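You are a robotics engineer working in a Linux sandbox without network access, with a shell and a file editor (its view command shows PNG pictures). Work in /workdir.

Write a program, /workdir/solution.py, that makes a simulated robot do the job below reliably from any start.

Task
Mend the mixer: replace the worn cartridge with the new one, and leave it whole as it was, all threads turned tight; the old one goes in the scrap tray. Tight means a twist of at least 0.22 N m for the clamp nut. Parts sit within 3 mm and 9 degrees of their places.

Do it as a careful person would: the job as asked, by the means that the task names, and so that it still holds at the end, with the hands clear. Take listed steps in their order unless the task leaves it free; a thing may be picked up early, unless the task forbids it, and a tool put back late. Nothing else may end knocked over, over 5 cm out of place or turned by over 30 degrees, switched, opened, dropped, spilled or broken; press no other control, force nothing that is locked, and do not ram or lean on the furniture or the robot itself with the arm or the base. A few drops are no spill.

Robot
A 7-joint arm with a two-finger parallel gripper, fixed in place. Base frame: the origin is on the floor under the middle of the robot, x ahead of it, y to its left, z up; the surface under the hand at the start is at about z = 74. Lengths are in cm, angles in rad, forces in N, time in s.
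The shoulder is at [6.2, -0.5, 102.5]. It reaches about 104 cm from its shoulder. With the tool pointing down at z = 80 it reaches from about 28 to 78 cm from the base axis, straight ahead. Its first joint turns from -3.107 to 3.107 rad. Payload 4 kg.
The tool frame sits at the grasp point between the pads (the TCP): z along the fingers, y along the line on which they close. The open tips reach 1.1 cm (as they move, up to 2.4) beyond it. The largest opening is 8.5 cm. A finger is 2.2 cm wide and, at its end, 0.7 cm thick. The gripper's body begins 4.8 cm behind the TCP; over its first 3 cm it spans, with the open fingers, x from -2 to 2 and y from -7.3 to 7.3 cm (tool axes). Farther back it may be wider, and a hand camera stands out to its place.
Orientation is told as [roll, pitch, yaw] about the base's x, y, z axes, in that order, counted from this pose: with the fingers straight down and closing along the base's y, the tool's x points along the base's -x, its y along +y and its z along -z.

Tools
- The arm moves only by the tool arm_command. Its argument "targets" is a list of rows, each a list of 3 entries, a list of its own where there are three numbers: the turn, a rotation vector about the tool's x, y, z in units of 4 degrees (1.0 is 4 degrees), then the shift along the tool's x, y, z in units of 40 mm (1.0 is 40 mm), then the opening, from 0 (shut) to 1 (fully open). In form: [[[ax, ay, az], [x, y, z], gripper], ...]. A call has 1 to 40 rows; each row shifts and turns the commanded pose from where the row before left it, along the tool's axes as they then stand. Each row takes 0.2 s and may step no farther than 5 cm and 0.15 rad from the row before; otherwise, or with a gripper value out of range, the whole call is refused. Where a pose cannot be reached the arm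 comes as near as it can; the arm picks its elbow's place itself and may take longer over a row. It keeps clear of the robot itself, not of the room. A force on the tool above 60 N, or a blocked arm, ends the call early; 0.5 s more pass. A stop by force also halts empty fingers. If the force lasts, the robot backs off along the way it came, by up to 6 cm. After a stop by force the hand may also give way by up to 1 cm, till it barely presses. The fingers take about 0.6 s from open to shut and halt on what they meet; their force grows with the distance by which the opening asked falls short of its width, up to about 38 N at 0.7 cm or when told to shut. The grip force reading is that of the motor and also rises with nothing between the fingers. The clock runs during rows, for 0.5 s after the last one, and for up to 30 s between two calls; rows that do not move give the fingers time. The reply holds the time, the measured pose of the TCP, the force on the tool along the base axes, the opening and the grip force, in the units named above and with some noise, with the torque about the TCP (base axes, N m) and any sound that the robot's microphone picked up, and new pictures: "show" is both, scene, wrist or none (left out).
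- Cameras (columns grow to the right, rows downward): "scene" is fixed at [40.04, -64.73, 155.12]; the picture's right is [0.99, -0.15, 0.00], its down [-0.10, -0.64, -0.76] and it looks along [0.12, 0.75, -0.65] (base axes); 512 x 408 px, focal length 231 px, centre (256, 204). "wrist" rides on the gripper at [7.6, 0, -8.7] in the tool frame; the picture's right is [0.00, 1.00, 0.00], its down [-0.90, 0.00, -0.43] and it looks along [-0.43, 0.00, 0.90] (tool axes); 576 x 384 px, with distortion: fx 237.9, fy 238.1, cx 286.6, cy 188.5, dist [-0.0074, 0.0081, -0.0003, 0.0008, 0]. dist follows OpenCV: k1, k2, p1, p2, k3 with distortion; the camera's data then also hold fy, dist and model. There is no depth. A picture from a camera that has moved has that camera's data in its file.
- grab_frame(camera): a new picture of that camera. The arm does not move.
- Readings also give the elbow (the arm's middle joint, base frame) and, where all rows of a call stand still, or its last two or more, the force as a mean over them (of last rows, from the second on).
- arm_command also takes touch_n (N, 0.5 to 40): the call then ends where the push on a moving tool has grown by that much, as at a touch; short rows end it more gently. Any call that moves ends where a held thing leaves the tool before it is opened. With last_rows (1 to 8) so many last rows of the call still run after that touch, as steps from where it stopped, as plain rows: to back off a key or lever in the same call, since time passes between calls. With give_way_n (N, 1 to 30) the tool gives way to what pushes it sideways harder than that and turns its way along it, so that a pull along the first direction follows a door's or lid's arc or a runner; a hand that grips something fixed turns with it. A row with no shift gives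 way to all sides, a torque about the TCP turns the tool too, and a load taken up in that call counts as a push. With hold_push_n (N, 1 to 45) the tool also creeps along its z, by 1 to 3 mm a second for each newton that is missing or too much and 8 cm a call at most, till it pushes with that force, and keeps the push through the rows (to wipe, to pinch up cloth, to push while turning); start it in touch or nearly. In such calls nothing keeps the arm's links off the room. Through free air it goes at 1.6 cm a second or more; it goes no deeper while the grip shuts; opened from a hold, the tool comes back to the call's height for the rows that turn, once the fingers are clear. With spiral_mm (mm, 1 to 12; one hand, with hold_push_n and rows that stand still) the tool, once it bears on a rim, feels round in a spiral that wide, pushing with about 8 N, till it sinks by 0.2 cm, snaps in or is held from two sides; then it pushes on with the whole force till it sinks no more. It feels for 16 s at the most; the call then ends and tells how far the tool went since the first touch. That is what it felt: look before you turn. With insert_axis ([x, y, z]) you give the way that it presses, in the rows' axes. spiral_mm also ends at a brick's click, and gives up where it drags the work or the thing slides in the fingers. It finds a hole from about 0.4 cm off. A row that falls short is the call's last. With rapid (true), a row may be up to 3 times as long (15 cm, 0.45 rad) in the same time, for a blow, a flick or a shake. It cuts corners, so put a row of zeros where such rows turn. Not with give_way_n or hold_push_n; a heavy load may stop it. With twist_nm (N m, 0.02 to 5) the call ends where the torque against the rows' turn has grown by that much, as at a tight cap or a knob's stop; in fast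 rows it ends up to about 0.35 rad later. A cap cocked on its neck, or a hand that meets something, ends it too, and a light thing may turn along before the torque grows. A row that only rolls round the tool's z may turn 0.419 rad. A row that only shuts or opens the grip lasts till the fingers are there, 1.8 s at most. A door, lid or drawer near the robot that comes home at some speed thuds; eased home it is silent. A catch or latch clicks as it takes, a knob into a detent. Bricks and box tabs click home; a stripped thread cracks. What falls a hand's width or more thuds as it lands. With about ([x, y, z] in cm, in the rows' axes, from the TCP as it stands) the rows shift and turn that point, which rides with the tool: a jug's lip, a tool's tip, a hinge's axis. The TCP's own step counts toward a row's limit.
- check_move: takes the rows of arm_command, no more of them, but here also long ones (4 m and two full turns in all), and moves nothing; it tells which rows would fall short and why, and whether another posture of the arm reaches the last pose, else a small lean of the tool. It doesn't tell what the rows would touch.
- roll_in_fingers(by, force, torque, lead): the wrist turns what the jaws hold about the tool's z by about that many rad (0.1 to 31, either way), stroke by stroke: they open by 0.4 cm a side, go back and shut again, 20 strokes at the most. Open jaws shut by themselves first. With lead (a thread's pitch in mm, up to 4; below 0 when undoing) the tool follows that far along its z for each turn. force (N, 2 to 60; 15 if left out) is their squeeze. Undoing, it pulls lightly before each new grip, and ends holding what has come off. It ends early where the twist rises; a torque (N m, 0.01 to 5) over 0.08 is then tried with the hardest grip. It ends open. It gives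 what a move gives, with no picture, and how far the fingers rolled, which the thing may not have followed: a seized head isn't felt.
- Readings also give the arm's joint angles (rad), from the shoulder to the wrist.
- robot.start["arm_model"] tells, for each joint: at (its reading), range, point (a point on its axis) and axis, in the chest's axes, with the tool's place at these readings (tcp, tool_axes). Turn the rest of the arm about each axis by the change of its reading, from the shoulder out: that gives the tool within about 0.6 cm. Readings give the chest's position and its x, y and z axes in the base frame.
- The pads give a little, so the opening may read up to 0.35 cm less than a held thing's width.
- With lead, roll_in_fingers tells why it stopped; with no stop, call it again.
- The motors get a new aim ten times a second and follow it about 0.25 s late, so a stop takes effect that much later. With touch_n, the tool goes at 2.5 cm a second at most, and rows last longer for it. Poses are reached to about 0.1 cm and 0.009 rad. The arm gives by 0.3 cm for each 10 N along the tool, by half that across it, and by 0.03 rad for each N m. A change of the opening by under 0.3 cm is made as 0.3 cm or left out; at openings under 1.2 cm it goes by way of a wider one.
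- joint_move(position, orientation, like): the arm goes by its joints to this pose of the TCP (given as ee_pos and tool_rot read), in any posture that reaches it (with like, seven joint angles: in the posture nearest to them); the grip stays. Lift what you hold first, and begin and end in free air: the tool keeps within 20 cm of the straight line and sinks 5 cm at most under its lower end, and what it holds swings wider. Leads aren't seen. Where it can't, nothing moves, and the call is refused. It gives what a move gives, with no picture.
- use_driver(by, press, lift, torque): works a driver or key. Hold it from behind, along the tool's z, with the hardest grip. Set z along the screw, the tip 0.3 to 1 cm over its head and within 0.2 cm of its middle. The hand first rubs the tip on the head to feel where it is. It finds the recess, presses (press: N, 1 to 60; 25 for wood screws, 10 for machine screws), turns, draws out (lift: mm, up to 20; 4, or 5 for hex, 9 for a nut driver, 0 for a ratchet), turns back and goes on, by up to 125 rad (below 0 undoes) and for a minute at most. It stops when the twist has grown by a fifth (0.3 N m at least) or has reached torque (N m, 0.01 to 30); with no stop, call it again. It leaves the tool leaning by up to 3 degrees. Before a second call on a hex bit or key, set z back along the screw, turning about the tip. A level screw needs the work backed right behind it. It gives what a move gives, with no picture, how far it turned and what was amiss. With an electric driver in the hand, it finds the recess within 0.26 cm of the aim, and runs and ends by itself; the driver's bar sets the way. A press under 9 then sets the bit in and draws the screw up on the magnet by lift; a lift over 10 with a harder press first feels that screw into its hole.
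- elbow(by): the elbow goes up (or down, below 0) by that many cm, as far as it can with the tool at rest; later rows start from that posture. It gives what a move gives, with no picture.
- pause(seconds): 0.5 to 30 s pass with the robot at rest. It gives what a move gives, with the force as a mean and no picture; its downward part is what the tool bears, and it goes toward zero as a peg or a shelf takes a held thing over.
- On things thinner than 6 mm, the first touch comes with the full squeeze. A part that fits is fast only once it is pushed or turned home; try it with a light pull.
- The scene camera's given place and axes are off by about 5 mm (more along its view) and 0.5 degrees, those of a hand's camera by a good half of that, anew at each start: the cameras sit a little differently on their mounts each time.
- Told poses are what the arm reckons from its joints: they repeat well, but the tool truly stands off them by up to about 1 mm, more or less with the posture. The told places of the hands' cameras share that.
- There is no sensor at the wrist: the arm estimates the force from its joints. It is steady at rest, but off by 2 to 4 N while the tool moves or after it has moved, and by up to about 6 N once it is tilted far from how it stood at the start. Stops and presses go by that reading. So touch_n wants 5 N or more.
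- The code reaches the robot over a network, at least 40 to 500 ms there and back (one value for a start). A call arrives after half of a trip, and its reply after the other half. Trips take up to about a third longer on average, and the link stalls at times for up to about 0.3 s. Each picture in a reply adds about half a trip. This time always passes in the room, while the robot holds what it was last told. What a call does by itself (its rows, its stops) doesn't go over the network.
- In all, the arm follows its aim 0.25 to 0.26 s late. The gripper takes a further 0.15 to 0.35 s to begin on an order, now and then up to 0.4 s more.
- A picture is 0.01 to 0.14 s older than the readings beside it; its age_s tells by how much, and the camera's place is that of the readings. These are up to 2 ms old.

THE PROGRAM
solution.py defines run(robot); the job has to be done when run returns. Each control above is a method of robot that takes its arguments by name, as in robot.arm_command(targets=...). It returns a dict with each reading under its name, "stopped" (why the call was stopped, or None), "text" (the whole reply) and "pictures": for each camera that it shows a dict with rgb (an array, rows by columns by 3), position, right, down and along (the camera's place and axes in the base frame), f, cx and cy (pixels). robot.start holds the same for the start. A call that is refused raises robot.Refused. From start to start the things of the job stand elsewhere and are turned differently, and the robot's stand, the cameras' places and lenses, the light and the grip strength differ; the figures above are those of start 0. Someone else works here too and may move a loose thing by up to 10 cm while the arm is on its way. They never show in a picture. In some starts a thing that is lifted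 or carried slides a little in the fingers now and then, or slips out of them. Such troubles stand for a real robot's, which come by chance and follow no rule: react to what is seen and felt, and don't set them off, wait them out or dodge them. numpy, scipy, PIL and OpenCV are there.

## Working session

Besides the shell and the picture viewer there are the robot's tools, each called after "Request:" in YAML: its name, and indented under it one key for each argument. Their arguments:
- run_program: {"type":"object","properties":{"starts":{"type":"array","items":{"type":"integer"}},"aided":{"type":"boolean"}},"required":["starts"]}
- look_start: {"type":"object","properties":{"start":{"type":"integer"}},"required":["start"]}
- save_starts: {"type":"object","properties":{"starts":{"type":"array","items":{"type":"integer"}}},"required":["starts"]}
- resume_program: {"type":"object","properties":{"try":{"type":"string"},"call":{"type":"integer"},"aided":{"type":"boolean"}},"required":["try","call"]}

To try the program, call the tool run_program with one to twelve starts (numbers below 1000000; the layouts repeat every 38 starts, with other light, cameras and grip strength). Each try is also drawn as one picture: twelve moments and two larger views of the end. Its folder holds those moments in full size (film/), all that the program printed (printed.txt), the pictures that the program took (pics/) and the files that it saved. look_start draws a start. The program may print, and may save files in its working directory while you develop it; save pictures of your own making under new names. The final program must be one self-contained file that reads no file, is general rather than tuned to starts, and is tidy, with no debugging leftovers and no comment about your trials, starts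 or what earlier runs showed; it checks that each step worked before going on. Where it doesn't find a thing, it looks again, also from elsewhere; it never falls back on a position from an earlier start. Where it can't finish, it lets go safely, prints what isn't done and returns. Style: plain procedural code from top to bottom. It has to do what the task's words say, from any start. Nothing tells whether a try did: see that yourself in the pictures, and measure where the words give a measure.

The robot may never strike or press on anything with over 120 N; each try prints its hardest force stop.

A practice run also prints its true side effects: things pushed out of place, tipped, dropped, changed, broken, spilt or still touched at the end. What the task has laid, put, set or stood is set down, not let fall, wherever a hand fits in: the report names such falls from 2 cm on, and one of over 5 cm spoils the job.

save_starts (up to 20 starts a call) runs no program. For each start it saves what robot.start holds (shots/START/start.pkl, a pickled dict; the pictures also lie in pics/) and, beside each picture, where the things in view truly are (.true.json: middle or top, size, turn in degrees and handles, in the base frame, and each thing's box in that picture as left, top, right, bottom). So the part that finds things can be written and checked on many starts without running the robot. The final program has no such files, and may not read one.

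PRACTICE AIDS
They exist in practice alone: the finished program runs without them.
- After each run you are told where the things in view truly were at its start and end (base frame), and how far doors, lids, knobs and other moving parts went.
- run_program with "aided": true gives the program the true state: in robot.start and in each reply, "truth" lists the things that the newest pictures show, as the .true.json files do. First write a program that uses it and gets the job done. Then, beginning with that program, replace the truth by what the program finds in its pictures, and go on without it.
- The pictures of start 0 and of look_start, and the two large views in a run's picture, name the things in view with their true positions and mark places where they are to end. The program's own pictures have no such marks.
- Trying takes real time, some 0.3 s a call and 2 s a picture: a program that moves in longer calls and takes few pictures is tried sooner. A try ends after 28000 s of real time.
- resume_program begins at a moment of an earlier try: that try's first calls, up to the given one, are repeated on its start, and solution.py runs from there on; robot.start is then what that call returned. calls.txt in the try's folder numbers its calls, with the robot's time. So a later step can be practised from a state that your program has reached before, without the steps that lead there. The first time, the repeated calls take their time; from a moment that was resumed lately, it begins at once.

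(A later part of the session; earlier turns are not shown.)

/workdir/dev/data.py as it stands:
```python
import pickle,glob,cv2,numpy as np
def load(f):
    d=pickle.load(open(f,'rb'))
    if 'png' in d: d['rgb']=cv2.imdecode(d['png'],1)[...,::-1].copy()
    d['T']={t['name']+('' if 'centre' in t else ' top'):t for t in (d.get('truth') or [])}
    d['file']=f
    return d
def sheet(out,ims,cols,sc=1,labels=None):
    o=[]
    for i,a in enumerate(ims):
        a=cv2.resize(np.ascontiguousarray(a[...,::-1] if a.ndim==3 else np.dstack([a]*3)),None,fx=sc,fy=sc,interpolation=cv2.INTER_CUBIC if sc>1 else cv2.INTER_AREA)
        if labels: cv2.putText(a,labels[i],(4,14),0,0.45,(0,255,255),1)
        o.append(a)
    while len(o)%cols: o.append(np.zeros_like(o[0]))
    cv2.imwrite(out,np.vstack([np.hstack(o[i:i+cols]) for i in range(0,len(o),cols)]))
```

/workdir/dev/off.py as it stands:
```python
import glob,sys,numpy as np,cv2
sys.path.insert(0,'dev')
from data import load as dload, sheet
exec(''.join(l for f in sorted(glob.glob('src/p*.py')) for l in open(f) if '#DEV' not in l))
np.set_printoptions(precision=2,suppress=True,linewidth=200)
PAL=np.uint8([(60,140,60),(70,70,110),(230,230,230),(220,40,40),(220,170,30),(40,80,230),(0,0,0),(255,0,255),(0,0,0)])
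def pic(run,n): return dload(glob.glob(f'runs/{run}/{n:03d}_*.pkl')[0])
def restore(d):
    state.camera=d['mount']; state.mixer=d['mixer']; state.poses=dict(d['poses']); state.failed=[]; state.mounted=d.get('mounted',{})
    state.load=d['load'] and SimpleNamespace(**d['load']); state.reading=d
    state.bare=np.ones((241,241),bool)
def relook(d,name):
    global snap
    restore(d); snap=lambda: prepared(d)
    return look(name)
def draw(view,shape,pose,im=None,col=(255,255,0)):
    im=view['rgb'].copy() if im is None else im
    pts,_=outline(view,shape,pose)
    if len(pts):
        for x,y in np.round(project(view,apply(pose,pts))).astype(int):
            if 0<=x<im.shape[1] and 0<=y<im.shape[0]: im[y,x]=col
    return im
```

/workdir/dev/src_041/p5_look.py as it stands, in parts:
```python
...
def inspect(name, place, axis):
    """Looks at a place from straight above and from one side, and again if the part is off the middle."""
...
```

View /workdir/runs/042_start5027/film.png

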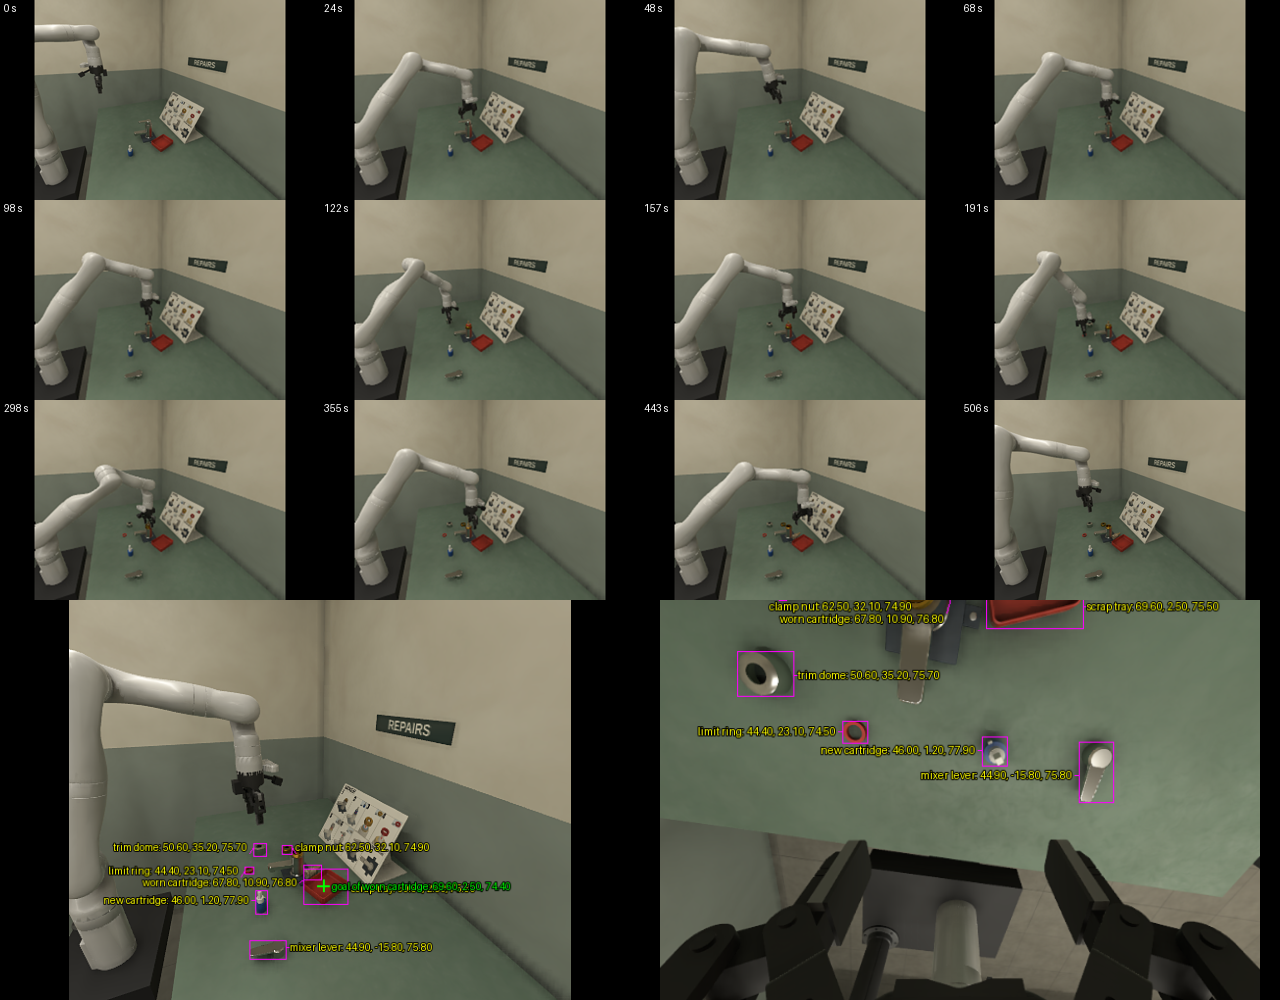

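```bash
cd /workdir && grep -h "carrying height" runs/042_*/log.txt | sort | uniq -c; ls runs/042_start5027 | tail -30; grep -v "^      \." runs/042_start5027/log.txt | tail -70
```

```text
     12    carrying height clamp nut 19.5
     12    carrying height lever 19.5
      9    carrying height lever 7.0
     12    carrying height limit ring 19.5
      1    carrying height new cartridge 19.5
      1    carrying height new cartridge 7.0
     12    carrying height trim dome 19.5
     12    carrying height worn cartridge 19.5
054_look_from-inspect.pkl
055_look_from-inspect.pkl
056_look_from-inspect.pkl
057_look_from-inspect.pkl
058_look_from-inspect.pkl
059_look_from-inspect.pkl
060_look_from-inspect.pkl
061_look_from-inspect.pkl
062_look_from-inspect.pkl
063_look_from-inspect.pkl
064_look_from-inspect.pkl
065_look_from-inspect.pkl
066_look_from-inspect.pkl
067_look_from-inspect.pkl
068_look_from-inspect.pkl
069_look_from-inspect.pkl
070_look_from-inspect.pkl
071_look_from-inspect.pkl
072_look_from-inspect.pkl
073_look_from-inspect.pkl
074_look_from-inspect.pkl
075_look_from-inspect.pkl
076_look_from-inspect.pkl
calls.txt
film
film.png
log.txt
pics
printed.txt
solution.py
   carrying height limit ring 19.5
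   put down limit ring 0.03
   way [0. 0. 1.] 0.97 0.94 [44.43 23.21]
   way [1. 0. 0.] 0.33 0.43 [44.73 22.55]
SIGHT limit ring merit 0.94 up [0. 0. 1.] [44.43 23.21] err [ 0.03  0.11 -0.02] yaw err -0.2 true tilt 0
   carrying height clamp nut 19.5
   put down clamp nut 0.17
   way [0. 0. 1.] 0.97 0.93 [62.53 32.2 ]
   way [1. 0. 0.] 0.24 0.53 [62.07 32.26]
   way [-0. -0. -1.] 0.8 0.92 [62.52 32.21]
SIGHT clamp nut merit 0.94 up [0. 0. 1.] [62.53 32.2 ] err [ 0.03  0.1  -0.07] yaw err -173.6 true tilt 0
   way [0. 0. 1.] 0.74 0.83 [69.33  2.85]
SIGHT scrap tray merit 0.67 up [0. 0. 1.] [69.33  2.85] err [-0.07  0.05 -0.  ] yaw err -89.8 true tilt 0
   carrying height worn cartridge 19.5
SETBACK the worn cartridge has slipped
   way [0. 0. 1.] 0.73 0.79 [69.5   2.53]
SIGHT scrap tray merit 0.65 up [0. 0. 1.] [69.5   2.53] err [-0.1   0.03  0.  ] yaw err -89.8 true tilt 0
   felt top worn cartridge 0 -0.68
   way [0. 0. 1.] 0.57 0.63 [65.96  9.83]
   way [1. 0. 0.] 0.66 0.9 [64.52  9.27]
SIGHT worn cartridge merit 0.63 up [1. 0. 0.] [64.52  9.27] err [ 0.18  0.12 -0.9 ] yaw err -29.5 true tilt 90
SETBACK the hand cannot get at the worn cartridge
   way [0. 0. 1.] 0.72 0.83 [69.5   2.53]
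SIGHT scrap tray merit 0.66 up [0. 0. 1.] [69.5   2.53] err [-0.1   0.03  0.  ] yaw err -90.2 true tilt 0
   way [0. 0. 1.] 0.59 0.63 [65.92  9.81]
   way [1. 0. 0.] 0.77 0.93 [64.35  9.22]
SIGHT worn cartridge merit 0.74 up [1. 0. 0.] [64.35  9.22] err [ 0.04  0.01 -0.1 ] yaw err -2.8 true tilt 90
SETBACK the hand cannot get at the worn cartridge
   way [0. 0. 1.] 0.73 0.84 [69.49  2.55]
SIGHT scrap tray merit 0.67 up [0. 0. 1.] [69.49  2.55] err [-0.11  0.05  0.  ] yaw err -90.2 true tilt 0
   way [0. 0. 1.] 0.64 0.63 [65.87  9.94]
   way [1. 0. 0.] 0.65 0.91 [64.48  9.24]
SIGHT worn cartridge merit 0.62 up [1. 0. 0.] [64.48  9.24] err [ 0.14  0.08 -0.9 ] yaw err -13.3 true tilt 90
SETBACK the hand cannot get at the worn cartridge
   way [0. 0. 1.] 0.74 0.83 [69.49  2.54]
SIGHT scrap tray merit 0.68 up [0. 0. 1.] [69.49  2.54] err [-0.11  0.04  0.  ] yaw err -90.2 true tilt 0
   way [0. 0. 1.] 0.6 0.63 [65.99  9.78]
   way [1. 0. 0.] 0.74 0.93 [64.39  9.21]
SIGHT worn cartridge merit 0.72 up [1. 0. 0.] [64.39  9.21] err [ 0.07  0.03 -0.1 ] yaw err -24.9 true tilt 90
SETBACK the hand cannot get at the worn cartridge
   way [0. 0. 1.] 0.76 0.83 [69.49  2.55]
SIGHT scrap tray merit 0.70 up [0. 0. 1.] [69.49  2.55] err [-0.11  0.05 -0.  ] yaw err -90.2 true tilt 0
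   way [0. 0. 1.] 0.57 0.63 [66.    9.77]
   way [1. 0. 0.] 0.58 0.9 [64.27  9.09]
SIGHT worn cartridge merit 0.55 up [1. 0. 0.] [64.27  9.09] err [-0.09 -0.04 -0.9 ] yaw err 28.4 true tilt 90
SETBACK the hand cannot get at the worn cartridge
   way [0. 0. 1.] 0.66 0.82 [69.48  2.56]
SIGHT scrap tray merit 0.60 up [0. 0. 1.] [69.48  2.56] err [-0.12  0.06  0.  ] yaw err -90.2 true tilt 0
   way [0. 0. 1.] 0.62 0.63 [65.88  9.96]
   way [1. 0. 0.] 0.58 0.9 [64.28  9.11]
SIGHT worn cartridge merit 0.55 up [1. 0. 0.] [64.28  9.11] err [-0.06 -0.03 -0.9 ] yaw err 56.0 true tilt 90
SETBACK the hand cannot get at the worn cartridge
   way [0. 0. 1.] 0.7 0.83 [69.48  2.55]
SIGHT scrap tray merit 0.64 up [0. 0. 1.] [69.48  2.55] err [-0.12  0.05  0.  ] yaw err -90.2 true tilt 0
   way [0. 0. 1.] 0.59 0.64 [65.96  9.78]
   way [1. 0. 0.] 0.66 0.9 [64.52  9.21]
SIGHT worn cartridge merit 0.62 up [1. 0. 0.] [64.52  9.21] err [ 0.17  0.08 -0.9 ] yaw err 136.6 true tilt 90
SETBACK the hand cannot get at the worn cartridge
   way [0. 0. 1.] 0.73 0.82 [69.49  2.56]
SIGHT scrap tray merit 0.66 up [0. 0. 1.] [69.49  2.56] err [-0.11  0.06 -0.  ] yaw err -90.2 true tilt 0
   way [0. 0. 1.] 0.63 0.62 [65.84  9.96]
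   way [1. 0. 0.] 0.73 0.93 [64.35  9.24]
SIGHT worn cartridge merit 0.71 up [1. 0. 0.] [64.35  9.24] err [ 0.04  0.02 -0.1 ] yaw err -9.5 true tilt 90
SETBACK the hand cannot get at the worn cartridge
   way [0. 0. 1.] 0.7 0.83 [69.49  2.55]
SIGHT scrap tray merit 0.64 up [0. 0. 1.] [69.49  2.55] err [-0.11  0.05  0.  ] yaw err -90.2 true tilt 0
   way [0. 0. 1.] 0.6 0.63 [65.96  9.8 ]
   way [1. 0. 0.] 0.62 0.9 [64.52  9.23]
SIGHT worn cartridge merit 0.59 up [1. 0. 0.] [64.52  9.23] err [ 0.17  0.09 -0.9 ] yaw err 162.5 true tilt 90
SETBACK the hand cannot get at the worn cartridge
```

```bash
cd /workdir && cat dev/tile.py; cat dev/lib.py | head -60; cat dev/mc.py; grep -n "slipped" -B14 runs/042_start5027/log.txt | head -40
```

```text
import cv2,numpy as np,sys
# tile.py out scale x0,y0,x1,y1 cols files...   (pictures turned by 180 degrees after the crop)
out,sc,box,cols=sys.argv[1],float(sys.argv[2]),sys.argv[3],int(sys.argv[4])
ims=[]
for f in sys.argv[5:]:
    a=cv2.imread(f)
    if box!='-':
        x0,y0,x1,y1=map(int,box.split(',')); a=a[y0:y1,x0:x1]
    a=cv2.resize(np.ascontiguousarray(a[::-1,::-1]),None,fx=sc,fy=sc,interpolation=cv2.INTER_CUBIC)
    cv2.putText(a,'/'.join(f.split('/')[-2:]),(4,14),0,0.45,(0,255,255),1)
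    ims.append(a)
while len(ims)%cols: ims.append(np.zeros_like(ims[0]))
cv2.imwrite(out,np.vstack([np.hstack(ims[i:i+cols]) for i in range(0,len(ims),cols)]))
import numpy as np, cv2, json, pickle, time
from scipy.spatial.transform import Rotation as Rot
R0=np.diag([-1.,1.,-1.])
def rot_of(r): return Rot.from_euler('xyz',r['tool_rot']).as_matrix()@R0
def down(yaw,pitch=0,roll=0): return Rot.from_euler('xyz',[roll,pitch,yaw]).as_matrix()@R0
class S: pass
def init(robot):
    S.robot=robot; S.r=robot.start; S.g=min(1,robot.start['width']/8.5); S.n=0; sync()
def sync(): S.p=np.array(S.r['ee_pos']); S.R=rot_of(S.r)
def note(r,tag=''):
    S.r=r
    print(tag,'t',r['time_s'],'p',r['ee_pos'],'rot',r['tool_rot'],'F',r['wrist_force'],'T',r['wrist_torque'],'w',r['width'],'gf',r['grasp_force'],'stop',(r['stopped'] or '')[:110])
    extra=[l for l in r['text'].split('\n') if not l.startswith('joints allow') and not l.startswith('stopped') and not l.startswith('mean f') and l.split(':')[0] not in ('time_s','ee_pos','tool_rot','wrist_force','wrist_torque','width','grasp_force','joint angles','elbow','chest position','chest axes')]
    if extra: print('     ',extra)
    return r
def rows_to(p0,Ra,p1,Rb,g,step=4.0,turn=0.14):
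    rv=Rot.from_matrix(Ra.T@Rb).as_rotvec()
    n=int(max(1,np.ceil(np.linalg.norm(p1-p0)/step),np.ceil(np.linalg.norm(rv)/turn)))
    rows=[];R=Ra
    for i in range(n):
        rows.append([list(np.degrees(rv/n)/4),list(R.T@(p1-p0)/n/4),g])
        R=R@Rot.from_rotvec(rv/n).as_matrix()
    return rows
def move(p=None,R=None,g=None,step=4.0,turn=0.14,tag='move',hold=0,**kw):
    if g is not None: S.g=g
    p=S.p if p is None else np.array(p,float)
    R=S.R if R is None else R
    rows=rows_to(S.p,S.R,p,R,S.g,step,turn)+[[[0,0,0],[0,0,0],S.g]]*hold
    S.p,S.R=p,R
    while rows:
        r=note(S.robot.arm_command(targets=rows[:40],**kw),tag); rows=rows[40:]
        if r['stopped']: sync(); break
    if 0: print('      err',np.round(np.array(r['ee_pos'])-p,2),np.round(Rot.from_matrix(rot_of(r)@R.T).as_rotvec(),3))
    return r
CAM=np.array([7.6,0,-8.7])
def look_pose(target,dist,yaw,tilt):
    """camera looks at target, from dist, tilt from straight down toward yaw heading"""
    R=down(yaw,-(tilt-np.arctan2(.43,.9)))
    al=R@np.array([-.43,0,.903])
    c=np.array(target)-al*dist
    return c-R@CAM,R
def snap(name,cam='wrist'):
    r=S.robot.grab_frame(camera=cam)
    p=r['pictures'][cam]
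    d=dict(p); d['truth']=r.get('truth'); d['ee_pos']=r.get('ee_pos'); d['tool_rot']=r.get('tool_rot'); d['width']=r.get('width')
    pickle.dump(d,open(name+'.pkl','wb'))
    cv2.imwrite(name+'.png',p['rgb'][...,::-1])
    return r
def truth(r=None):
    for t in (r or S.r).get('truth') or []:
        print('   TRUE',t)
def grip(g,tag='grip',n=1,**kw):
    S.g=g
    return note(S.robot.arm_command(targets=[[[0,0,0],[0,0,0],g]]*n,**kw),tag)

def go(p=None,R=None,g=None,fix=1,**kw):
    p=np.array(S.r['ee_pos']) if p is None else p
    R=rot_of(S.r) if R is None else R
    r=move(p,R,g,**kw)
    for i in range(fix):
# offline: park the parts as the program would, move one at random, and see whether the planner gets at it
exec(open('dev/off.py').read())
import collections,time
rng=np.random.default_rng(1); N=int(sys.argv[1]); res=collections.Counter()
if len(sys.argv)>3: exec(sys.argv[3])
def solve(name,w,pose):
    tag=''
    for n in range(7):
        state.poses[name]=pose
        c=plan_onward(name,w,pose)
        if c and w.then is None: return tag or 'ok'
        if not c:
            c=plan_shift(name,w,pose); tag+='s' if c else ''
        if not c:
            if under_spout(name,pose) and (p:=plan_draw(name,w,pose)): pose=shifted(pose,(p[-1]-p[0])[:3,3]); tag+='d'; continue
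            if p:=plan_push(name,pose): pose=shifted(pose,4*unit((p[-1]-p[0])[:3,3])); tag+='p'; continue
            for o,q in list(state.poses.items()):
                if o!=name and tray_margin(q[:3,3])<0 and norm((q-pose)[:3,3])<10 and (c:=plan_shift(o,PARTS[o].rests[0],q)): state.poses[o]=c.goal; tag+='n'; break
            else: return 'X'
            continue
        goal=c.goal; w=max(PARTS[name].rests,key=lambda x:x.up@goal[2,:3])
        if name=='lever' and goal[2,2]>0.8: w=PARTS[name].rests[0]
        fix=Rotation.align_vectors([UP],[goal[:3,:3]@w.up])[0].as_rotvec()
        pose=rigid(fix,goal[:3,3])@shifted(goal,-goal[:3,3]); pose[2,3]+=74-apply(pose,corners_of(PARTS[name].shape))[:,2].min()
    return 'L'
def free(name,pose):
    img=np.zeros((241,241),np.uint8); top=apply(pose,corners_of(PARTS[name].shape))[:,2].max()
    for o,shape,q in things():
        for _,c in shape:
            if o!=name and apply(q,c)[:,2].min()<top: fill(img,cells(apply(q,c)),1)
    me=np.zeros_like(img); fill(me,cells(apply(pose,corners_of(PARTS[name].shape))),1)
    return not (img&me).any()
for run in sys.argv[2].split(','):
    fs=sorted(glob.glob(f'runs/{run}/*.pkl')); ds=[dload(f) for f in fs]
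    k=next(i for i,d in enumerate(ds) if 'new cartridge' in d['poses'] and 'scrap tray' in d['poses'])
    restore(ds[k]); state.mounted=dict.fromkeys(['lever','trim dome','limit ring','clamp nut','worn cartridge'],0); state.load=None; state.bare[:]=False
    for d in ds[:k]: note_bare(prepared(d))
    bare0=state.bare.copy()
    for name in ('lever','trim dome','limit ring','clamp nut'):
        way=PARTS[name].rests[0]; pose=seat_of(name); tool=hand_at(apply(pose,way.centre)+way.depth*UP,heading(state.mixer)+np.pi)
        state.aim=tool; state.mounted.pop(name); state.poses[name]=best_goal(on_table(name,UP),inv(tool)@pose,hand_points(way.width),height_map())[1]
    for d in ds[k:]: note_bare(prepared(d))
    base=dict(state.poses); print(run,{n[:8]:np.round(apply(inv(state.mixer),p[:3,3])[:2]).astype(int).tolist() for n,p in base.items()})
    order=['new cartridge','clamp nut','limit ring','trim dome','lever']
    for i,name in enumerate(order):
        for _ in range(N):
            state.poses={n:p for n,p in base.items() if n not in order[:i]}
            state.mounted=dict.fromkeys(order[:i],0)
            while 1:
                pose=shifted(base[name],rng.uniform(4,10)*level(rng.uniform(0,6.28)))
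                if free(name,pose): break
            r=solve(name,PARTS[name].rests[0],pose); res[r]+=1
            if r in 'XL': print('   ',r,name,np.round(apply(inv(state.mixer),pose[:3,3])[:2],1),round(reach_of(pose[:3,3])),under_spout(name,pose))
print(res)
167-SIGHT clamp nut merit 0.94 up [0. 0. 1.] [62.53 32.2 ] err [ 0.03  0.1  -0.07] yaw err -173.6 true tilt 0
168-      . travel<look_from t 354.7 p [61.8, 2.44, 93.56] [0.001, -0.002, -3.098] F [-0.9, 0.4, -1.1] w 8.53 j [ 0.   0.7 -0.   1.2  0.   1.2 -0. ]  
169-      . picture 38 look_from-inspect
170-      . travel<look_from t 357.7 p [69.41, 2.86, 93.47] [0.002, 0.002, 1.684] F [-0.8, -0.6, -0.4] w 8.53 j [ 0.2  0.9  0.3  0.9 -0.2  1.4 -1.4]  
171-      . picture 39 look_from-inspect
172-   way [0. 0. 1.] 0.74 0.83 [69.33  2.85]
173-SIGHT scrap tray merit 0.67 up [0. 0. 1.] [69.33  2.85] err [-0.07  0.05 -0.  ] yaw err -89.8 true tilt 0
174-      . travel<take_off t 361.2 p [62.45, 14.03, 93.47] [0.005, 0.002, 3.136] F [-0.3, -0.4, -0.3] w 3.35 j [ 0.2  0.7 -0.   1.1  0.   1.3 -0.3]  
175-      . lower<grasp t 365.6 p [62.46, 14.0, 88.87] [0.0, 0.0, 3.14] F [-0.1, 0.0, -0.7] w 3.35 j [ 0.2  0.8 -0.   1.2  0.   1.2 -0.2]  
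176-      . grasp<take_off t 367.4 p [62.47, 14.02, 88.98] [-0.002, 0.002, 3.14] F [0.3, 0.6, -1.0] w 1.0 j [ 0.2  0.8 -0.   1.2  0.   1.2 -0.2]  
177-      . take_off<lay_out t 371.7 p [62.55, 13.97, 93.98] [-0.002, 0.004, 3.14] F [-0.6, -0.5, -0.7] w 1.0 j [ 0.2  0.7 -0.   1.1  0.   1.3 -0.2]  
178-   carrying height worn cartridge 19.5
179-      . travel<put_down t 373.3 p [68.6, 3.95, 93.14] [-0.005, -0.002, 3.138] F [-0.8, -0.1, -0.9] w 0.0 j [ 0.1  0.9  0.   0.9 -0.   1.4 -0.1] stopped in row 5: the held thing left the tool; the commanded pose is  
180-      . travel<put_down t 376.9 p [68.59, 3.96, 93.15] [-0.003, -0.002, 3.138] F [-0.7, 0.0, -0.4] w 0.0 j [ 0.1  0.9  0.   0.9 -0.   1.4 -0.1]  
181:SETBACK the worn cartridge has slipped
```

```bash
cd /workdir && cat dev/off.py; python - <<'E'
import pickle,cv2,numpy as np
ims=[]
for n in ('075','076'):
    d=pickle.load(open(f'runs/042_start5027/{n}_look_from-inspect.pkl','rb'))
    a=cv2.imdecode(d['png'],1)[0:230,130:450]
    ims.append(cv2.resize(a,None,fx=2.2,fy=2.2,interpolation=cv2.INTER_CUBIC))
    print([t for t in d['truth'] if 'worn' in t['name']])
cv2.imwrite('/tmp/a.png',np.hstack(ims))
E
```

```text
import glob,sys,numpy as np,cv2
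sys.path.insert(0,'dev')
from data import load as dload, sheet
exec(''.join(l for f in sorted(glob.glob('src/p*.py')) for l in open(f) if '#DEV' not in l))
np.set_printoptions(precision=2,suppress=True,linewidth=200)
PAL=np.uint8([(60,140,60),(70,70,110),(230,230,230),(220,40,40),(220,170,30),(40,80,230),(0,0,0),(255,0,255),(0,0,0)])
def pic(run,n): return dload(glob.glob(f'runs/{run}/{n:03d}_*.pkl')[0])
def restore(d):
    state.camera=d['mount']; state.mixer=d['mixer']; state.poses=dict(d['poses']); state.failed=[]; state.mounted=d.get('mounted',{})
    state.load=d['load'] and SimpleNamespace(**d['load']); state.reading=d
    state.bare=np.ones((241,241),bool)
def relook(d,name):
    global snap
    restore(d); snap=lambda: prepared(d)
    return look(name)
def draw(view,shape,pose,im=None,col=(255,255,0)):
    im=view['rgb'].copy() if im is None else im
    pts,_=outline(view,shape,pose)
    if len(pts):
        for x,y in np.round(project(view,apply(pose,pts))).astype(int):
            if 0<=x<im.shape[1] and 0<=y<im.shape[0]: im[y,x]=col
    return im
[{'name': 'worn cartridge', 'centre': [67.8, 10.9, 76.8], 'size': [3.5, 3.8, 7.8], 'yaw': 116.0, 'tilt': 90, 'foot_top_z': [74.3, 79.2]}]
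[{'name': 'worn cartridge', 'centre': [67.8, 10.9, 76.8], 'size': [3.5, 3.8, 7.8], 'yaw': 116.0, 'tilt': 90, 'foot_top_z': [74.3, 79.2]}]
```

View /tmp/a.png

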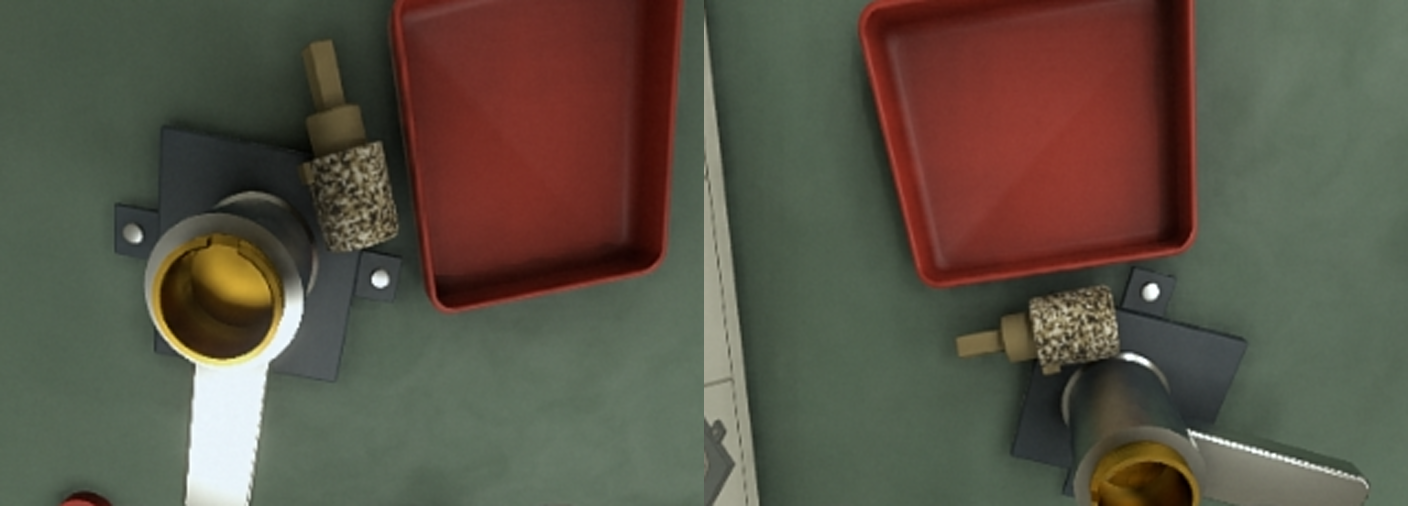

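```bash
cd /workdir && cat dev/mc2.py; cat dev/falls.py; nproc
```

```text
# offline: the new cartridge at random places close round the mixer; true distance of a dense hand from the mixer
exec(open('dev/off.py').read())
from scipy.spatial import ConvexHull
import collections,time
rng=np.random.default_rng(2); res=collections.Counter(); N=int(sys.argv[1])
def dense(w):
    half=clearing(w)/2
    S=np.array([(fingertips(w),1.1,w/2,half+0.7),(-0.4,1.1,w/2,half+0.7),(-1.3,1.1,half,half+1.5),(-3,1.4,half,half+3),(-4.8,2,half,5.6+.4*half),(-4.81,2,0,5.6+.4*half),(-7.8,2,0,7.3)])
    S=np.vstack([np.linspace(a,b,10) for a,b in zip(S,S[1:])])
    return np.array([(x,s*y,z) for z,wi,i,o in S for s in(-1,1) for x in np.linspace(-wi,wi,7) for y in np.linspace(i,o,8)])
name='new cartridge'; way=PARTS[name].rests[0]; gaps=[]
for run in sys.argv[2].split(','):
    ds=[dload(f) for f in sorted(glob.glob(f'runs/{run}/*.pkl'))]
    k=max(i for i,d in enumerate(ds) if 'new cartridge' in d['poses'] and 'worn cartridge' in d['poses'] and not d['load'])
    restore(ds[k]); state.bare[:]=False; state.mounted={}
    for d in ds[:k]: note_bare(prepared(d))
    base=dict(state.poses); H=[ConvexHull(apply(state.mixer,c)).equations for _,c in BODY]
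    for n in range(N):
        while 1:
            x,y=rng.uniform(-16,-4),rng.uniform(-7,7)
            pose=state.mixer@rigid(rng.uniform(0,6.28)*UP,(x,y,0))
            if n==0: pose=next(d['poses'][name] for d in ds if name in d['poses']); break
            if (abs(y)>3.5 or x<-13.6) and (x<-7.9 or abs(y)>6.9): break
        state.poses=dict(base); state.poses[name]=pose; t=time.time()
        c=plan_onward(name,way,pose); tag='ok'
        if not c: c=plan_shift(name,way,pose); tag='shift%.2f'%c.width if c else 'X'
        if not c and under_spout(name,pose) and plan_draw(name,way,pose): tag='draw'
        if c:
            g=min((apply(shifted(c.tool,dz*UP),dense(c.width))@h[:,:3].T+h[:,3]).max(1).min() for h in H for dz in (0,.5,1,2,3)); gaps.append(g)
        res[tag]+=1
        if n==0 or tag=='X' or (c and g<0.1): print(run,tag,np.round(apply(inv(state.mixer),pose[:3,3])[:2],1),c and (round(g,2),coordinates(c.tool)[3:]),'%.1fs'%(time.time()-t))
print(res,np.sort(gaps)[:8])
import glob,re,numpy as np
out=[]
P=lambda l:np.array(eval(re.search(r' p (\[[^\]]*\])',l).group(1)))
for f in sorted(glob.glob('runs/*/log.txt')):
    L=open(f).read().split('\n'); mixer=None
    for i,l in enumerate(L):
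        if l.startswith('MIXER'): mixer=np.array(re.search(r'\[([^\]]*)\]',l).group(1).split(),float)
        m=re.match(r'SETBACK the (.*) (has slipped|was let go)',l)
        if m:
            ps=[x for x in L[max(0,i-12):i] if ' p [' in x]
            k=[j for j,x in enumerate(ps) if 'left the tool' in x]; k=k[-1] if k else len(ps)-2
            p,q=P(ps[k]),P(ps[k-1]); s=None
            for x in L[i:]:
                if x.startswith('SIGHT '+m.group(1)) and float(x.split('merit')[1].split()[0])>.4: s=x; break
                if 'grasp<take_off' in x: break
            if s:
                a=re.findall(r'\[([^\]]*)\]',s); up=np.array(a[0].split(),float); at=np.array(a[1].split(),float); d=np.linalg.norm(at-p[:2])
            else: up,d=np.zeros(3),-1
            out.append((m.group(2)[4:],m.group(1),p[2]-76.5,np.linalg.norm((p-q)[:2])>1,(p[:2]-mixer).round(0),d,up[2],f[5:-8]))
for o in sorted(out,key=lambda o:(o[0],o[3],o[1],o[2])): print('%-8s %-15s h %4.1f moving %d rel %-12s went %5.1f up %5.2f %s'%o)
2
```

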